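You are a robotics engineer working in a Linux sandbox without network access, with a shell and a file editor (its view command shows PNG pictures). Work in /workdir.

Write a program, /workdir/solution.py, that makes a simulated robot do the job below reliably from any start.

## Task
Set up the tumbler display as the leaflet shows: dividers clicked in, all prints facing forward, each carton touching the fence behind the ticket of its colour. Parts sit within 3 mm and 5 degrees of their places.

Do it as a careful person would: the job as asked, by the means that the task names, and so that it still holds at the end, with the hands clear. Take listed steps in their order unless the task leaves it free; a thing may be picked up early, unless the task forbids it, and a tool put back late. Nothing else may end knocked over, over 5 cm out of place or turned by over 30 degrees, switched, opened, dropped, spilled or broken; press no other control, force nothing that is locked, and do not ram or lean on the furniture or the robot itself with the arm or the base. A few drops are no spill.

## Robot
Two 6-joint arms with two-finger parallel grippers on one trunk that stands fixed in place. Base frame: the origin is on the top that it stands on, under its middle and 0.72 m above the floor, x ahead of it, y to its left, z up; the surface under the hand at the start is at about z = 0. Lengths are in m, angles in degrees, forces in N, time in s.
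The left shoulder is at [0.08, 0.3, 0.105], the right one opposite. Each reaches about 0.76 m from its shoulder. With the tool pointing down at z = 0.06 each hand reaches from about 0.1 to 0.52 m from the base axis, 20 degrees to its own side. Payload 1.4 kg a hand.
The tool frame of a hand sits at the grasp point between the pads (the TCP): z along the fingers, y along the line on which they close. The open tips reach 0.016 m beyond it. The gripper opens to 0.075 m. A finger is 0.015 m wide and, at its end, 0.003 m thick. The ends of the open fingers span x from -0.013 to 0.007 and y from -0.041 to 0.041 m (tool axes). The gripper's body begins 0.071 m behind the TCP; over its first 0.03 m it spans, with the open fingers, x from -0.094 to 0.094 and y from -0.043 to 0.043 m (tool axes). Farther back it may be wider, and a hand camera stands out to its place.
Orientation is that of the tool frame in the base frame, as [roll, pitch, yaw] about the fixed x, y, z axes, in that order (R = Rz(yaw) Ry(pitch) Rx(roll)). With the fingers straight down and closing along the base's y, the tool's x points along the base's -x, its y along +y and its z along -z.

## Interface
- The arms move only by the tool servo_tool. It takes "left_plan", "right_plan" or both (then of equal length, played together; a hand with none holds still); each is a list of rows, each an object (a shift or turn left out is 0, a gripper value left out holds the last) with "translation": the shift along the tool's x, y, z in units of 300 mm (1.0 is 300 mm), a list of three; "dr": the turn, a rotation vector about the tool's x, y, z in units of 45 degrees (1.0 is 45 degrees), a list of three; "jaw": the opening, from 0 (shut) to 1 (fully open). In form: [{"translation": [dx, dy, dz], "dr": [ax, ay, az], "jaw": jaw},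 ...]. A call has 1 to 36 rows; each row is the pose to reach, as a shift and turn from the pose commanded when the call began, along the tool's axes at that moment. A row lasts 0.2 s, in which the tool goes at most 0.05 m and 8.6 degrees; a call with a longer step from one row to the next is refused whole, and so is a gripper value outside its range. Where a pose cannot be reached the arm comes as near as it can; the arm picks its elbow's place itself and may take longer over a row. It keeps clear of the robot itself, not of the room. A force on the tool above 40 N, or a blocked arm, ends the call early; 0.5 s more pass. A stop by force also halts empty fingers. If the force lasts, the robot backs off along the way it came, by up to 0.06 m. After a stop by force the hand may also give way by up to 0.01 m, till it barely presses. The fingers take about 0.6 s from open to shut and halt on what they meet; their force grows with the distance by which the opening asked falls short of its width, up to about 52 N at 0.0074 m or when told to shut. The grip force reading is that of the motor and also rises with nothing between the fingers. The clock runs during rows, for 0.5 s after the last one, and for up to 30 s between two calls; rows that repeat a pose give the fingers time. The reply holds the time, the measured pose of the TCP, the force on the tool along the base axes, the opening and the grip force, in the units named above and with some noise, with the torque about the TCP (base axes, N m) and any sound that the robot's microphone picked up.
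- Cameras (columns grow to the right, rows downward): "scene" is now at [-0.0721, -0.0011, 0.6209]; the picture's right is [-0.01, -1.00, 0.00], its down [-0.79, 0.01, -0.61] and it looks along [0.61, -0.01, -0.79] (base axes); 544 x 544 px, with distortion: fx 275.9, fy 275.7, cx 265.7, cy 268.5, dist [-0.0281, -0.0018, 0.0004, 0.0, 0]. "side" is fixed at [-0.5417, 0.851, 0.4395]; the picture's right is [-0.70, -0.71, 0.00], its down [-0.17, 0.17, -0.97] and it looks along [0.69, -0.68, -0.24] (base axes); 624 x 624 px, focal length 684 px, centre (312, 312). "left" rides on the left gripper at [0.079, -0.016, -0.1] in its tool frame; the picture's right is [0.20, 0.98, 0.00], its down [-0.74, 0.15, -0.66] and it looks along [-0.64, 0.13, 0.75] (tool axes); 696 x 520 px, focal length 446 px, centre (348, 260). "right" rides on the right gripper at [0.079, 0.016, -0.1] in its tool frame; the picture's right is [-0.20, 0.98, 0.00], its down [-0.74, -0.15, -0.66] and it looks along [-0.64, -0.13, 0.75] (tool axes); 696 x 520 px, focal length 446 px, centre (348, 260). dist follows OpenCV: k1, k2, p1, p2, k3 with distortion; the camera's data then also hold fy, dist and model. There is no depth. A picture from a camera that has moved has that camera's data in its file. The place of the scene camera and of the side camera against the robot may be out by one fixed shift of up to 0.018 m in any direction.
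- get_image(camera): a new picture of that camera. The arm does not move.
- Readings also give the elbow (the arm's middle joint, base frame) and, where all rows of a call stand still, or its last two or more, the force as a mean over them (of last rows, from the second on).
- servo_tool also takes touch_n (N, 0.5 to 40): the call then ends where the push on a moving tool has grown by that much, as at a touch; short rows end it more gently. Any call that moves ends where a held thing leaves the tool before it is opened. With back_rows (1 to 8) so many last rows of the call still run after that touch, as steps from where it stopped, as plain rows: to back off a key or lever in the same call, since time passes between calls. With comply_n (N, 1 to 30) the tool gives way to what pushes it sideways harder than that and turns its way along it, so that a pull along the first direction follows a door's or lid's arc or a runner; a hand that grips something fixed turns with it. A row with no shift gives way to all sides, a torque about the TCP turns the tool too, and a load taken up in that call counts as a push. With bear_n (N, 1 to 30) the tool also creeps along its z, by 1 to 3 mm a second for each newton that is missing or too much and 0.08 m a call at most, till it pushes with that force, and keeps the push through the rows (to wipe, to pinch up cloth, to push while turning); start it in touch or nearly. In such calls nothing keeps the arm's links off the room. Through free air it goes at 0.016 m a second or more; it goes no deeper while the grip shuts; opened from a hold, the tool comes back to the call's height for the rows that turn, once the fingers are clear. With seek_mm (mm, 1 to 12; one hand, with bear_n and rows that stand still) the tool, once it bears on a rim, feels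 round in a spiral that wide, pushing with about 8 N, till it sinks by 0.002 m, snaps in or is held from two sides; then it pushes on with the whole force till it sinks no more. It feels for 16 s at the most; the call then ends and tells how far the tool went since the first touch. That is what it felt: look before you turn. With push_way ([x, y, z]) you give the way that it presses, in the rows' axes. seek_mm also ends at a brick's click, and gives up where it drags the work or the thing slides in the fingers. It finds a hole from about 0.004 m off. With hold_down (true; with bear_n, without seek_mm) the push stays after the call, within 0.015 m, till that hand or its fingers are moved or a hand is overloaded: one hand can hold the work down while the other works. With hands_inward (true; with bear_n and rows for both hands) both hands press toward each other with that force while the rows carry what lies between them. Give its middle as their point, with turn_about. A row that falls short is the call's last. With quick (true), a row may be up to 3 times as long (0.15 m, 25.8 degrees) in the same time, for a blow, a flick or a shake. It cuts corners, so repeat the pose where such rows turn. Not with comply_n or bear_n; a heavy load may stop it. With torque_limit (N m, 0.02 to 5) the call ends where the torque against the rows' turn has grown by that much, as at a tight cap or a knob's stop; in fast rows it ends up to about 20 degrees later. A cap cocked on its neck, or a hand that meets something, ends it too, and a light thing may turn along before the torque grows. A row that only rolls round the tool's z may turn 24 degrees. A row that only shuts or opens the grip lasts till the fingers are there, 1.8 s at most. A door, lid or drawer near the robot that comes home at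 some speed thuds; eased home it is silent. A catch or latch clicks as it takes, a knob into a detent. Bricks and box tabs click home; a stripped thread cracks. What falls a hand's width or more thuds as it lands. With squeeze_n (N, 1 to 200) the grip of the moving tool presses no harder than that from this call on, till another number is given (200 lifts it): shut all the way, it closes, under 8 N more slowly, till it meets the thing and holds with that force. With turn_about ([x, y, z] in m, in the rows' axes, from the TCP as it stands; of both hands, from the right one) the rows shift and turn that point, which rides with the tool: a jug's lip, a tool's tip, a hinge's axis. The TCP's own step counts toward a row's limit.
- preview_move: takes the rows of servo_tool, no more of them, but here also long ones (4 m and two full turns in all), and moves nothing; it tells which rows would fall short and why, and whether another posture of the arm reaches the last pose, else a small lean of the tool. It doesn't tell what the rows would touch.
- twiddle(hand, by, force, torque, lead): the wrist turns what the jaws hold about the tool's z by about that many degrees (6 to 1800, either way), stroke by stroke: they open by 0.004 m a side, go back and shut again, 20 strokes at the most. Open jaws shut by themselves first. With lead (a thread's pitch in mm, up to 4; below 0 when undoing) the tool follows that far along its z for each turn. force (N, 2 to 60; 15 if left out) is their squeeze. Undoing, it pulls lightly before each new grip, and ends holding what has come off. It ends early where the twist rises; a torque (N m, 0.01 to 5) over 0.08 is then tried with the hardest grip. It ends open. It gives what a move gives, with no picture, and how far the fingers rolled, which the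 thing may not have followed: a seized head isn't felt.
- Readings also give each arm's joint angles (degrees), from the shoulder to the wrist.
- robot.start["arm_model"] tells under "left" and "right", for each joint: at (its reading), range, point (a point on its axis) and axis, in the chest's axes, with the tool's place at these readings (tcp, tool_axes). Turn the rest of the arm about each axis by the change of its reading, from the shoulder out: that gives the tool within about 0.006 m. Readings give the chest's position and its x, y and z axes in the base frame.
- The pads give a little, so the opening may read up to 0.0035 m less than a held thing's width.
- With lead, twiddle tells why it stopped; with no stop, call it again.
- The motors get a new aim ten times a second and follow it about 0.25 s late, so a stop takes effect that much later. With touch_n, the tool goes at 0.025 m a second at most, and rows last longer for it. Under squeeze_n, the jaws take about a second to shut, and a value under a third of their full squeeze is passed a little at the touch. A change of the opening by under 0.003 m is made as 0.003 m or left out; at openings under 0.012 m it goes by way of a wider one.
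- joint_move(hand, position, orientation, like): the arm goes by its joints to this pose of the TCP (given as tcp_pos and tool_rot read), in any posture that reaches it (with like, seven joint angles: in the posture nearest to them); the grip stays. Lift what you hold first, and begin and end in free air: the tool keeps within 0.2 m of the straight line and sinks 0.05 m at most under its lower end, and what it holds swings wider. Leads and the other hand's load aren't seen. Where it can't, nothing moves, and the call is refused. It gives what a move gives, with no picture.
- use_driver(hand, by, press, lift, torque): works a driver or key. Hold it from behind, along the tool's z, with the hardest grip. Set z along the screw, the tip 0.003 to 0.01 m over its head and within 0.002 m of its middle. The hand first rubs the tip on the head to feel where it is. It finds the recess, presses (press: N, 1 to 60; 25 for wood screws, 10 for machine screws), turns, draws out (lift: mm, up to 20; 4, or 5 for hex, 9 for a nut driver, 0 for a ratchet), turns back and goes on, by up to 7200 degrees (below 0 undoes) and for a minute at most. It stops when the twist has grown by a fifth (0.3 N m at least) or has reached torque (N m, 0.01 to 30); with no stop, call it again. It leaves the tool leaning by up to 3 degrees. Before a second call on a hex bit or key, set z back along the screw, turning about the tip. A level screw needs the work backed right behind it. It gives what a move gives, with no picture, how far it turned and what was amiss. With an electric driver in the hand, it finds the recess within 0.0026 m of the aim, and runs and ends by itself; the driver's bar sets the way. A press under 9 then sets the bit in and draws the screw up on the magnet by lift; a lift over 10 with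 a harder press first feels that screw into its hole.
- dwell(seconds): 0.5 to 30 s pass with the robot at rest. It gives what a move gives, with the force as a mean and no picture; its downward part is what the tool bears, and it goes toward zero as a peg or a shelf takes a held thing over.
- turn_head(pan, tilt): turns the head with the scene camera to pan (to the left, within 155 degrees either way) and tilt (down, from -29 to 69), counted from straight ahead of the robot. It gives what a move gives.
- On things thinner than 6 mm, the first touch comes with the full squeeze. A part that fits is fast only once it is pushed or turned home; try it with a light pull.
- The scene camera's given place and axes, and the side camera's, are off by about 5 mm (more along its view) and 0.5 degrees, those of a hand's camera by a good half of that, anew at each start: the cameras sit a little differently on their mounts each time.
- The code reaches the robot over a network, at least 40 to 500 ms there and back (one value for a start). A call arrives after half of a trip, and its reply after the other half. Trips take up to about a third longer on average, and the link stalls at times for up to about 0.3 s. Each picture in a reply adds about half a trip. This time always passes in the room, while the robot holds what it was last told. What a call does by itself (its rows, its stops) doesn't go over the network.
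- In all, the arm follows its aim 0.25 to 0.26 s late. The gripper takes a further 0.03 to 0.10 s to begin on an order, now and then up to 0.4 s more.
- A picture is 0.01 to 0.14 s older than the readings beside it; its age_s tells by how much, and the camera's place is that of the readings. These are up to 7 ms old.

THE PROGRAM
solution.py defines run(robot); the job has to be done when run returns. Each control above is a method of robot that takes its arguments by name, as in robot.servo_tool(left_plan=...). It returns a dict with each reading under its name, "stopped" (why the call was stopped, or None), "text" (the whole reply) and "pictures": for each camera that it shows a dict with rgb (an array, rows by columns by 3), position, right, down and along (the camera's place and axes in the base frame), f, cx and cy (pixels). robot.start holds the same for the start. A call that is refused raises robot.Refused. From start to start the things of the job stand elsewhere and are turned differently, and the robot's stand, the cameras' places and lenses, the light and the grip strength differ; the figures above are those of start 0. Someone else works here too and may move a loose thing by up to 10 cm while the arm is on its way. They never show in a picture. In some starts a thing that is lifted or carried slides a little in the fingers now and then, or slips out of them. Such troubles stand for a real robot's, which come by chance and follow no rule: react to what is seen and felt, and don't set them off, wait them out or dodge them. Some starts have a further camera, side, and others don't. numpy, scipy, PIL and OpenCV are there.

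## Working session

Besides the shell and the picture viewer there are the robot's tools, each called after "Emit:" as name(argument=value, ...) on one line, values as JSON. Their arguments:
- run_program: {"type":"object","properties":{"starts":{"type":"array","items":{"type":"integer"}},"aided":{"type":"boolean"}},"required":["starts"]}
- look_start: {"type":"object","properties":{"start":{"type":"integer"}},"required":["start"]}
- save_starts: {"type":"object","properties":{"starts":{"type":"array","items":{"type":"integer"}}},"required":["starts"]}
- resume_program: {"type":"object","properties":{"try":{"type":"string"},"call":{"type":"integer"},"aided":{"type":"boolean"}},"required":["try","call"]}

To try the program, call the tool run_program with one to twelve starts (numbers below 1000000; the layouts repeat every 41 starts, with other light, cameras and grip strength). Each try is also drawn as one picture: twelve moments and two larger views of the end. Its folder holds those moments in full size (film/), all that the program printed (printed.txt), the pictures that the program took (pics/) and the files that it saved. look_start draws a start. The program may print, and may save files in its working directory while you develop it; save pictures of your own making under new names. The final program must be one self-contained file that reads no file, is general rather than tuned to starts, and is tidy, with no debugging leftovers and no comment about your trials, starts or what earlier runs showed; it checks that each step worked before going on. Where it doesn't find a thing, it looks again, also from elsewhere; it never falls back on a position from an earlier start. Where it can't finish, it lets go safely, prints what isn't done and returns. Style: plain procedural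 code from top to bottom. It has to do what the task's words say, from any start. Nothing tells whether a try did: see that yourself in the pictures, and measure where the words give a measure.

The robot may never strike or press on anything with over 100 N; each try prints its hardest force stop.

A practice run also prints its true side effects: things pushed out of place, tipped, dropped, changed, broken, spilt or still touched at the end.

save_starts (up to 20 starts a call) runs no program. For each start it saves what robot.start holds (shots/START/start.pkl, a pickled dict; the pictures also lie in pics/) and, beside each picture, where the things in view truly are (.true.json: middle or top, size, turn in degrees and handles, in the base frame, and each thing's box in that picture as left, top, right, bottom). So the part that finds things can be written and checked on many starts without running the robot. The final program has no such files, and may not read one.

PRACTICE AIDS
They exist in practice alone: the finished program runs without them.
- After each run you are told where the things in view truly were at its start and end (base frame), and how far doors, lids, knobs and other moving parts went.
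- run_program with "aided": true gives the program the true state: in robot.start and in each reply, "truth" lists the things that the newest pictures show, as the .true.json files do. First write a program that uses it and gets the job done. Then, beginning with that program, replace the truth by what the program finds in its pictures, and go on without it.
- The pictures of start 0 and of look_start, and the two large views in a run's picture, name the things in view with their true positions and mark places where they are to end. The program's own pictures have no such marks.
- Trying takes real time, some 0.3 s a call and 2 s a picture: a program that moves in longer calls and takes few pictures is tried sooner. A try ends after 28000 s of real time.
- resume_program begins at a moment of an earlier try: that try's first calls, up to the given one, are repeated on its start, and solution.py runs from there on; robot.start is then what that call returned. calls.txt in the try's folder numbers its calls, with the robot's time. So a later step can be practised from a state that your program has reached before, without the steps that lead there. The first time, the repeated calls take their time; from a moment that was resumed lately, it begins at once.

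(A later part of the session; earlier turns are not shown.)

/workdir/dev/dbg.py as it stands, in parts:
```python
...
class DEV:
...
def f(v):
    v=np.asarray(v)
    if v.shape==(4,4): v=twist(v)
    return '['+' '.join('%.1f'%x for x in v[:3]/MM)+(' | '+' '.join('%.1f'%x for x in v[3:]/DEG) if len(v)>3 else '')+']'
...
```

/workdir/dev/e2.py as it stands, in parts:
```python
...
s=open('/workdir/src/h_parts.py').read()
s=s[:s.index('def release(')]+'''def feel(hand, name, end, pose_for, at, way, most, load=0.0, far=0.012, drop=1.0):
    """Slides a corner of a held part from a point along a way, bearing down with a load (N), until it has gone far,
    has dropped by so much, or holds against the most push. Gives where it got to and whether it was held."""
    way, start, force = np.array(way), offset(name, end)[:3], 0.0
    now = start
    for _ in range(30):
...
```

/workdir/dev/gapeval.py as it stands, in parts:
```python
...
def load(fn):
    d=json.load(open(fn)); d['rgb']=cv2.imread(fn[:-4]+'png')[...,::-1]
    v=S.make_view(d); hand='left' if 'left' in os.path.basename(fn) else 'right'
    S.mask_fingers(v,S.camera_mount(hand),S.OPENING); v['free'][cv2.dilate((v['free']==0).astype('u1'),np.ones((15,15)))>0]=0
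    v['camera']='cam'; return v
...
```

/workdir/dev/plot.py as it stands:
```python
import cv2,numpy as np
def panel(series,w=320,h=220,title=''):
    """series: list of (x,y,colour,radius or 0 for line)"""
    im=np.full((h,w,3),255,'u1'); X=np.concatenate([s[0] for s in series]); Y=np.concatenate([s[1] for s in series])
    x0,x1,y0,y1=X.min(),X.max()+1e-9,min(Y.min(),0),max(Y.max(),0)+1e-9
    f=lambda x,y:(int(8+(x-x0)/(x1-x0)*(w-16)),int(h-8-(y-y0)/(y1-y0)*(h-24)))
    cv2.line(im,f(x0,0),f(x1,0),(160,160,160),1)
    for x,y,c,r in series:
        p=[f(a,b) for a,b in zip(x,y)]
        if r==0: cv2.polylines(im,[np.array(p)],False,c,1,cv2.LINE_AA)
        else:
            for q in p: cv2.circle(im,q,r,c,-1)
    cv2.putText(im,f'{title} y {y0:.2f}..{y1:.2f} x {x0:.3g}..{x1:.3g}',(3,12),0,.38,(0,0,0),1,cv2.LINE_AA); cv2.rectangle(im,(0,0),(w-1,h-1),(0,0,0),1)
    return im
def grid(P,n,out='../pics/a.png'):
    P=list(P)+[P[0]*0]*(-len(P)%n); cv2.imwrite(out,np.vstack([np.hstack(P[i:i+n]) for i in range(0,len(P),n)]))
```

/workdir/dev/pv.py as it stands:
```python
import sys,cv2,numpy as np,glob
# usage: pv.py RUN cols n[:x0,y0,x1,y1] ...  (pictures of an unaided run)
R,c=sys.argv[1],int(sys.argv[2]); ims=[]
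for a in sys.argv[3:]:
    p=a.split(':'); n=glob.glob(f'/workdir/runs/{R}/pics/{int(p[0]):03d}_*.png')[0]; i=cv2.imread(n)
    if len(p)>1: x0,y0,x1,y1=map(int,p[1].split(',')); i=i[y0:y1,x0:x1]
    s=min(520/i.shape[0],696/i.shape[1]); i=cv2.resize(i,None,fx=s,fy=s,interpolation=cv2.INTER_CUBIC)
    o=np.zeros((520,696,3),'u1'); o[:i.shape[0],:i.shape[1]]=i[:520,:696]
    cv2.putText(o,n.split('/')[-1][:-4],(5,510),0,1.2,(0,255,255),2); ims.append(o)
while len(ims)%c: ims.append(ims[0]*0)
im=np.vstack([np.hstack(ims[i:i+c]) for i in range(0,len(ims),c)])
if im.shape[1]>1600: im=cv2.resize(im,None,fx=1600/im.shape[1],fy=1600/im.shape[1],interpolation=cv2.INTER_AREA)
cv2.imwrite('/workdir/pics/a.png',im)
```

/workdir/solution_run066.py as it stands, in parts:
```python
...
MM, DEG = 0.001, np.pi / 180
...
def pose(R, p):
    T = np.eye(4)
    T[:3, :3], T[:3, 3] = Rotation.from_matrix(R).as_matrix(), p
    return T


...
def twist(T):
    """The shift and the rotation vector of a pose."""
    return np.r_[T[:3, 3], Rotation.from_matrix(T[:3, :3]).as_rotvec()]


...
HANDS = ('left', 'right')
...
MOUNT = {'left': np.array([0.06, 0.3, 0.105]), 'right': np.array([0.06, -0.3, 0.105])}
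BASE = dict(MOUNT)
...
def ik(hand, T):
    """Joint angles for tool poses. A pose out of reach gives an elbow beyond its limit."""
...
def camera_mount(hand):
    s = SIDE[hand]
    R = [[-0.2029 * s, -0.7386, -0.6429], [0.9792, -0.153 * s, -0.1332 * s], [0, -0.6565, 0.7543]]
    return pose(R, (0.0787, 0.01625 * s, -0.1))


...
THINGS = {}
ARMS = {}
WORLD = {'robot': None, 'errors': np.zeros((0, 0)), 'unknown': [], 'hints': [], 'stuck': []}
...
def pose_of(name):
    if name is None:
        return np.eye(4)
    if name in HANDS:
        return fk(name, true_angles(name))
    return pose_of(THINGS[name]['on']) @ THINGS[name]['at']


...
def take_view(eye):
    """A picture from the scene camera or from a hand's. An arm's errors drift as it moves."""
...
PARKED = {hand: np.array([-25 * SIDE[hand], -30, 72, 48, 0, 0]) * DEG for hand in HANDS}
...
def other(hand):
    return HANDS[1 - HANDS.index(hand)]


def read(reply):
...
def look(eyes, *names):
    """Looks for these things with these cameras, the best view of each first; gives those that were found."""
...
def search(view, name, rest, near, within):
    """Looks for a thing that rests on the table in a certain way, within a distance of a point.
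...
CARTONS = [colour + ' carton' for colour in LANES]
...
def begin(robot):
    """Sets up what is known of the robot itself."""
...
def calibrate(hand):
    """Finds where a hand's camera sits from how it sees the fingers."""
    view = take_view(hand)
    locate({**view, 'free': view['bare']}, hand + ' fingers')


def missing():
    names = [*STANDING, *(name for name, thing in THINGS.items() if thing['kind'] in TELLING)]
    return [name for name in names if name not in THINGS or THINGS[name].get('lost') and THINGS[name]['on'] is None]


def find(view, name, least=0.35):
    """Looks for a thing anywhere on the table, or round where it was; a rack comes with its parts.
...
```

```bash
cd /workdir; cat dev/load.py; ls -d runs/*/pics | wc -l; ls shots | wc -l; head -25 runs/066_start3022/calls.txt
```

```text
OFFLINE=1
import glob,pickle,time,sys
exec(''.join(open(n).read() for n in sorted(glob.glob('/workdir/src/[a-y]_*.py')))+open('/workdir/dev/dbg.py').read())
np.set_printoptions(precision=2,suppress=True,linewidth=190)
from plot import *
import os; os.makedirs('/workdir/pics/v',exist_ok=True); DEV.out='/workdir/pics/v'
25
55
1 4.6 s servo_tool
2 4.8 s get_image
3 9.8 s servo_tool
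4 10.0 s get_image
5 10.5 s get_image
6 22.1 s servo_tool
7 22.3 s get_image
8 26.5 s servo_tool
9 31.1 s servo_tool
10 31.4 s get_image
11 35.6 s servo_tool
12 39.3 s servo_tool
13 39.5 s get_image
14 43.5 s servo_tool
15 43.7 s get_image
16 48.1 s servo_tool
17 51.5 s servo_tool
18 51.7 s get_image
19 52.5 s get_image
20 58.0 s servo_tool
21 59.6 s servo_tool
22 63.6 s servo_tool
23 63.9 s get_image
24 65.8 s servo_tool
25 66.1 s get_image
```

```bash
cd /workdir/dev; cat > rk.py <<'E'
exec(open('/workdir/dev/load.py').read())
import json
DEV.located=lambda *a:None
def pic(fn):
    j=json.load(open(fn[:-4]+'.json')); j['rgb']=cv2.imread(fn)[...,::-1]; return j
def first_look(run,seed=0):
    global RANDOM
    RANDOM=np.random.default_rng(seed)
    fs=sorted(glob.glob(f'/workdir/runs/{run}/pics/*.png'),key=lambda n:int(os.path.basename(n).split('_')[0]))
    st=pickle.load(open('/workdir/shots/3022/start.pkl','rb')); st['pictures']={c:pic(f'/workdir/runs/{run}/pics/000_{c}.png') for c in ('left','right','scene')}
    class R:
        start=st; Refused=KeyError; left=[n for n in fs if '/000_' not in n]
        def get_image(s,camera):
            fn=s.left.pop(0); assert fn.endswith(camera+'.png'),(fn,camera); return {'pictures':{camera:pic(fn)}}
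    THINGS.clear(); ARMS.clear(); WORLD['errors']=np.zeros((0,0)); WORLD['hints']=[]
    for h in HANDS: BASE[h]=np.array(MOUNT[h],float)
    begin(R())
    for h in HANDS: ARMS[h]['q']=ARMS[h]['seen']=PARKED[h].copy()
    for h in HANDS: calibrate(h)
    return take_view('scene')
if __name__=='__main__':
    for run in sys.argv[2:]:
      for seed in range(int(sys.argv[1])):
        DEV.say=lambda *a:print(run,seed,*a,flush=True) if 'divider rack' in a or 'ticket rack' in a else 0
        view=first_look(run,seed)
        for name in missing():
            if name not in CARTONS: find(view,name)
        H=pose_of('header rack')
        print('   ',*[f(inv(H)@pose_of(n)) for n in ('divider rack','ticket rack') if n in THINGS])
E
time python3 rk.py 6 066_start3022
```

```text
066_start3022 0   find divider rack False [0.66 0.65 0.62] [300.5 262.2 0.0 | 0.0 0.0 -0.3]
066_start3022 0   find ticket rack False [0.57 0.57 0.56] [263.6 -287.4 0.0 | 0.0 0.0 -88.6]
    [29.1 -173.4 0.0 | -0.0 -0.0 89.7] [582.1 -212.7 0.0 | 0.0 -0.0 1.6]
066_start3022 1   find divider rack False [0.65 0.63 0.62] [301.5 263.6 0.0 | 0.0 0.0 179.7]
066_start3022 1   find ticket rack False [0.57 0.57 0.55] [263.7 -287.2 0.0 | 0.0 0.0 -88.2]
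    [29.1 -173.4 0.0 | 0.0 -0.0 -90.3] [582.1 -212.7 0.0 | 0.0 -0.0 1.6]
066_start3022 2   find divider rack False [0.65 0.62 0.62] [301.8 263.8 0.0 | 0.0 0.0 179.7]
066_start3022 2   find ticket rack False [0.58 0.56 0.56] [263.7 -287.4 0.0 | 0.0 0.0 91.5]
    [29.0 -173.4 0.0 | 0.0 -0.0 -90.3] [582.1 -212.7 0.0 | 0.0 0.0 -178.4]
066_start3022 3   find divider rack False [0.65 0.65 0.62] [300.8 263.2 0.0 | 0.0 0.0 179.8]
066_start3022 3   find ticket rack False [0.57 0.56 0.55] [263.5 -287.0 0.0 | 0.0 0.0 -88.5]
    [29.0 -173.4 0.0 | 0.0 -0.0 -90.3] [582.2 -212.7 0.0 | 0.0 -0.0 1.6]
066_start3022 4   find divider rack False [0.66 0.65 0.63] [301.1 263.3 0.0 | 0.0 0.0 -0.5]
066_start3022 4   find ticket rack False [0.58 0.56 0.54] [263.8 -287.4 0.0 | 0.0 0.0 91.7]
    [29.1 -173.4 0.0 | -0.0 -0.0 89.7] [582.1 -212.7 0.0 | 0.0 0.0 -178.4]
066_start3022 5   find divider rack False [0.63 0.63 0.62] [301.8 263.7 0.0 | 0.0 0.0 -0.2]
066_start3022 5   find ticket rack False [0.58 0.58 0.56] [263.9 -287.6 0.0 | 0.0 0.0 91.3]
    [29.0 -173.4 0.0 | -0.0 -0.0 89.7] [582.1 -212.7 0.0 | 0.0 0.0 -178.4]
real	0m28.960s
user	0m31.160s
sys	0m1.175s
```

```bash
cd /workdir/dev; grep -n "^RANDOM" ../src/*; cat > rk2.py <<'E'
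exec(open('/workdir/dev/rk.py').read().split("if __name__")[0])
def loc(view,name,m,T0,T1,boxes,share,seen,z,found):
    if 'rack' in name or name=='deck': LOG.append(f'{view["camera"][0]}:{name[:4]} {"ok" if found else "MISS"} {share:.2f}/{seen} z={norm(z):.1f} {f(twist(inv(T0)@T1)[:3])}')
DEV.located=loc; DEV.say=lambda *a:0
for seed in range(int(sys.argv[1])):
    LOG=[]
    view=first_look('066_start3022',seed)
    for name in missing(): find(view,name)
    LOG=[]
    for h,n in (('left','deck'),('right','deck'),('left','divider rack'),('left','header rack'),('right','ticket rack')):
        ARMS[other(h)]['q']=PARKED[other(h)].copy(); look([h],n)
    H=pose_of('header rack')
    print(seed,*LOG,sep='\n  '); print('   ',*[f(inv(H)@pose_of(n)) for n in ('divider rack','ticket rack') if n in THINGS])
E
python3 rk2.py 6
```

```text
../src/a_geometry.py:18:RANDOM = np.random.default_rng(1)
0
  l:deck MISS 0.00/0 z=0.0 [0.0 0.0 0.0]
  r:deck MISS 0.00/0 z=0.0 [0.0 0.0 0.0]
  l:divi MISS 0.00/0 z=0.0 [0.0 0.0 0.0]
  l:head MISS 0.00/0 z=0.0 [0.0 -0.0 0.0]
  r:tick MISS 0.00/0 z=0.0 [0.0 -0.0 0.0]
    [28.9 -173.2 0.0 | -0.0 -0.0 89.7] [582.4 -212.2 -0.0 | 0.0 -0.0 1.4]
1
  l:deck MISS 0.00/0 z=0.0 [0.0 0.0 -0.0]
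  r:deck MISS 0.00/0 z=0.0 [0.0 0.0 -0.0]
  l:divi MISS 0.00/0 z=0.0 [0.0 -0.0 0.0]
  l:head MISS 0.00/0 z=0.0 [-0.0 0.0 0.0]
  r:tick MISS 0.00/0 z=0.0 [0.0 -0.0 0.0]
    [28.9 -173.2 0.0 | 0.0 -0.0 -90.3] [582.4 -212.1 -0.0 | 0.0 -0.0 1.5]
2
  l:deck MISS 0.00/0 z=0.0 [0.0 0.0 -0.0]
  r:deck MISS 0.00/0 z=0.0 [0.0 0.0 0.0]
  l:divi MISS 0.00/0 z=0.0 [0.0 -0.0 0.0]
  l:head MISS 0.00/0 z=0.0 [0.0 -0.0 0.0]
  r:tick MISS 0.00/0 z=0.0 [0.0 0.0 0.0]
    [28.9 -173.1 0.0 | 0.0 -0.0 -90.3] [582.5 -212.0 -0.0 | 0.0 -0.0 1.3]
3
  l:deck MISS 0.00/0 z=0.0 [0.0 0.0 0.0]
  r:deck MISS 0.00/0 z=0.0 [0.0 0.0 -0.0]
  l:divi MISS 0.00/0 z=0.0 [0.0 -0.0 0.0]
  l:head MISS 0.00/0 z=0.0 [0.0 -0.0 -0.0]
  r:tick MISS 0.00/0 z=0.0 [0.0 0.0 0.0]
    [28.8 -173.2 0.0 | 0.0 -0.0 -90.3] [582.5 -212.0 -0.0 | 0.0 -0.0 1.4]
4
  l:deck MISS 0.00/0 z=0.0 [0.0 0.0 0.0]
  r:deck MISS 0.00/0 z=0.0 [-0.0 0.0 0.0]
  l:divi MISS 0.00/0 z=0.0 [0.0 -0.0 0.0]
  l:head MISS 0.00/0 z=0.0 [-0.0 0.0 0.0]
  r:tick MISS 0.00/0 z=0.0 [0.0 0.0 0.0]
    [28.9 -173.2 0.0 | -0.0 -0.0 89.7] [582.4 -212.2 -0.0 | 0.0 -0.0 1.5]
5
  l:deck MISS 0.00/0 z=0.0 [-0.0 0.0 0.0]
  r:deck MISS 0.00/0 z=0.0 [-0.0 0.0 0.0]
  l:divi MISS 0.00/0 z=0.0 [0.0 0.0 -0.0]
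  l:head MISS 0.00/0 z=0.0 [-0.0 -0.0 0.0]
  r:tick MISS 0.00/0 z=0.0 [0.0 0.0 0.0]
    [28.9 -173.2 0.0 | -0.0 -0.0 89.7] [582.3 -212.2 0.0 | 0.0 0.0 -178.5]
```

```bash
cd /workdir/dev; python3 - <<'E'
s=open('rk.py').read()
s=s.replace("assert fn.endswith(camera+'.png'),(fn,camera); return {'pictures':{camera:pic(fn)}}","""assert fn.endswith(camera+'.png'),(fn,camera); p=pic(fn)
            if camera in HANDS: ARMS[camera]['q']=ik(camera,pose(np.c_[p['right'],p['down'],p['along']],p['position'])@inv(camera_mount(camera)))
            return {'pictures':{camera:p}}""")
open('rk.py','w').write(s)
E
python3 rk2.py 6
```

```text
0
  l:deck ok 0.89/614 z=1.8 [0.8 17.6 -12.6]
  r:deck ok 0.90/659 z=1.3 [-4.9 2.4 -9.6]
  l:divi ok 0.89/526 z=1.4 [4.2 0.6 1.4]
  l:head ok 0.72/429 z=1.0 [0.3 0.9 -1.2]
  r:tick ok 0.85/385 z=1.5 [2.4 0.2 0.7]
    [29.1 -173.4 0.0 | 0.0 -0.0 90.0] [582.7 -211.8 -0.0 | 0.0 -0.0 1.1]
1
  l:deck ok 0.89/614 z=1.8 [0.8 17.5 -12.6]
  r:deck ok 0.90/659 z=1.3 [-5.0 2.3 -9.6]
  l:divi ok 0.89/526 z=1.4 [-4.2 -0.5 1.4]
  l:head ok 0.72/429 z=1.0 [0.3 0.9 -1.2]
  r:tick ok 0.85/385 z=1.5 [2.3 0.1 0.8]
    [29.1 -173.4 0.0 | 0.0 0.0 -90.0] [582.8 -211.7 -0.0 | 0.0 -0.0 1.1]
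2
  l:deck ok 0.89/614 z=1.8 [0.7 17.6 -12.6]
  r:deck ok 0.90/659 z=1.3 [-5.0 2.4 -9.6]
  l:divi ok 0.89/526 z=1.4 [-4.2 -0.5 1.4]
  l:head ok 0.72/429 z=1.0 [0.4 0.8 -1.2]
  r:tick ok 0.85/385 z=1.4 [2.3 0.2 0.8]
    [29.1 -173.4 0.0 | 0.0 0.0 -90.0] [582.7 -211.8 -0.0 | 0.0 -0.0 1.0]
3
  l:deck ok 0.89/614 z=1.8 [0.7 17.7 -12.6]
  r:deck ok 0.90/659 z=1.3 [-5.0 2.4 -9.6]
  l:divi ok 0.89/526 z=1.4 [-4.2 -0.6 1.4]
  l:head ok 0.72/429 z=1.0 [0.2 1.0 -1.2]
  r:tick ok 0.85/385 z=1.4 [2.3 0.1 0.8]
    [29.1 -173.4 0.0 | 0.0 0.0 -90.0] [582.7 -211.7 -0.0 | 0.0 -0.0 1.0]
4
  l:deck ok 0.89/614 z=1.8 [0.8 17.5 -12.6]
  r:deck ok 0.90/659 z=1.3 [-4.9 2.3 -9.6]
  l:divi ok 0.89/526 z=1.4 [4.2 0.5 1.4]
  l:head ok 0.73/431 z=1.1 [0.6 0.6 -1.3]
  r:tick ok 0.83/386 z=1.5 [2.6 0.3 0.6]
    [29.1 -173.4 -0.0 | 0.0 -0.0 90.0] [582.8 -211.8 -0.0 | 0.0 -0.0 1.1]
5
  l:deck ok 0.89/614 z=1.7 [0.6 17.4 -12.6]
  r:deck ok 0.90/659 z=1.3 [-5.0 2.3 -9.6]
  l:divi ok 0.89/526 z=1.4 [4.1 0.6 1.4]
  l:head ok 0.72/429 z=1.0 [0.1 1.0 -1.2]
  r:tick ok 0.85/385 z=1.5 [-2.4 -0.2 0.8]
    [29.1 -173.4 0.0 | 0.0 -0.0 90.0] [582.6 -211.8 0.0 | 0.0 0.0 -178.9]
```

```bash
cd /workdir/dev; cat > rk3.py <<'E'
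exec(open('/workdir/dev/rk.py').read().split("if __name__")[0])
DEV.say=lambda *a:0
for run in sys.argv[2:]:
    view=first_look(run,1)
    for name in missing()[:3]: find(view,name)
    H=pose_of('header rack'); out=[]
    for name,at in (('divider rack',(.030,-.174)),('ticket rack',(.58,-.214))):
        res=[]
        for k in range(int(sys.argv[1])):
            r,T=search(view,name,np.eye(4),(0.3,0),0.75)
            res.append((r,*((inv(H)@T)[:2,3]-at)/MM) if T is not None else (0,999,999))
        res=np.array(res); bad=norm(res[:,1:],axis=1)>12
        out.append(f'{name[:4]} {g(np.percentile(res[~bad,0],[0,50]),2) if (~bad).any() else ""} bad {bad.sum()} '+' '.join(g(x,2) for x in res[bad][:3]))
        if name=='divider rack':
            for n in [name]+CARTONS: find(view,n)
    print(run,*out,flush=True)
E
export OMP_NUM_THREADS=1; time (python3 rk3.py 60 066_start3022 > /tmp/a.txt 2>&1 & python3 rk3.py 5 $(cd ../runs; ls -d 06[456]*/pics | cut -d/ -f1 | grep -v 3022) > /tmp/b.txt 2>&1; wait); cat /tmp/a.txt /tmp/b.txt
```

```text
066_start3022 divi [0.62 0.65] bad 0  tick [0.57 0.58] bad 0 
064_start3012 divi [0.71 0.71] bad 0  tick  bad 5 [0.12 49.85 236.93] [0.08 26.55 100.62] [0.11 -19.52 219.03]
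064_start3013 divi [0.74 0.74] bad 0  tick [0.49 0.49] bad 0 
064_start3014 divi [0.64 0.64] bad 0  tick [0.63 0.64] bad 0 
064_start3015 divi [0.65 0.65] bad 0  tick [0.38 0.38] bad 0 
064_start3016 divi [0.66 0.66] bad 0  tick [0.55 0.55] bad 0 
065_start3017 divi [0.66 0.66] bad 0  tick [0.23 0.23] bad 4 [0.25 -11.33 312.06] [0.25 -18.98 300.49] [0.25 -17.96 303.14]
065_start3018 divi [0.72 0.72] bad 0  tick [0.60 0.62] bad 0 
065_start3019 divi [0.53 0.55] bad 0  tick [0.61 0.62] bad 0 
065_start3020 divi [0.66 0.66] bad 0  tick [0.56 0.56] bad 0 
065_start3021 divi [0.56 0.59] bad 0  tick [0.50 0.51] bad 0 
066_start3023 divi [0.47 0.47] bad 0  tick [0.25 0.32] bad 2 [0.37 -13.30 -0.94] [0.34 -15.28 -0.54]
066_start3024 divi [0.42 0.42] bad 0  tick [0.42 0.42] bad 0 
066_start3025 divi [0.74 0.74] bad 0  tick [0.43 0.43] bad 0 
066_start3026 divi [0.61 0.61] bad 0  tick [0.43 0.45] bad 0 
real	3m39.664s
user	5m34.906s
sys	0m10.099s
```

```bash
cd /workdir/dev; cat > rk4.py <<'E'
exec(open('/workdir/dev/rk.py').read().split("if __name__")[0])
for n in (17,367,369,374,376,380,385,387,389,393,447,449,454,457,460,465,473,476):
    fn=glob.glob(f'/workdir/runs/066_start3022/pics/{n:03d}_*.png')[0]; p=pic(fn); h=fn.split('_')[-1][:-4]
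    C=pose(np.c_[p['right'],p['down'],p['along']],p['position']); print(n,h,f(C@inv(camera_mount(h))))
E
python3 rk4.py; cd ..; python3 dev/pv.py 066_start3022 3 6:90,230,250,350 385 387 389 393 371
```

```text
17 left [246.5 215.4 114.3 | -0.2 178.4 9.6]
367 left [289.6 196.3 118.1 | -3.8 141.6 -0.8]
369 left [282.9 173.5 75.9 | -3.2 141.6 -0.1]
374 left [267.5 12.5 232.1 | 38.2 -165.6 35.3]
376 left [281.8 181.6 126.5 | -97.0 145.7 -3.6]
380 right [262.6 117.3 114.7 | -104.6 113.9 32.0]
385 left [297.2 212.7 116.0 | -3.8 142.2 0.2]
387 left [283.1 213.5 75.4 | -3.5 142.3 0.1]
389 left [297.0 212.6 56.8 | -3.8 142.1 0.1]
393 left [309.3 213.8 72.5 | -3.6 142.1 0.2]
447 left [267.0 187.2 101.9 | -3.8 149.1 0.1]
449 left [277.1 174.4 79.4 | -3.4 149.3 0.1]
454 left [275.2 250.5 150.2 | 137.7 -81.2 60.1]
457 right [179.7 139.9 118.0 | -78.5 124.4 47.1]
460 left [274.5 257.7 110.7 | 75.9 148.6 0.2]
465 right [284.2 160.3 124.4 | -127.9 96.5 31.0]
473 left [283.3 237.7 132.1 | -44.1 154.0 -36.9]
476 right [284.7 159.8 164.1 | -91.2 91.2 3.4]
```

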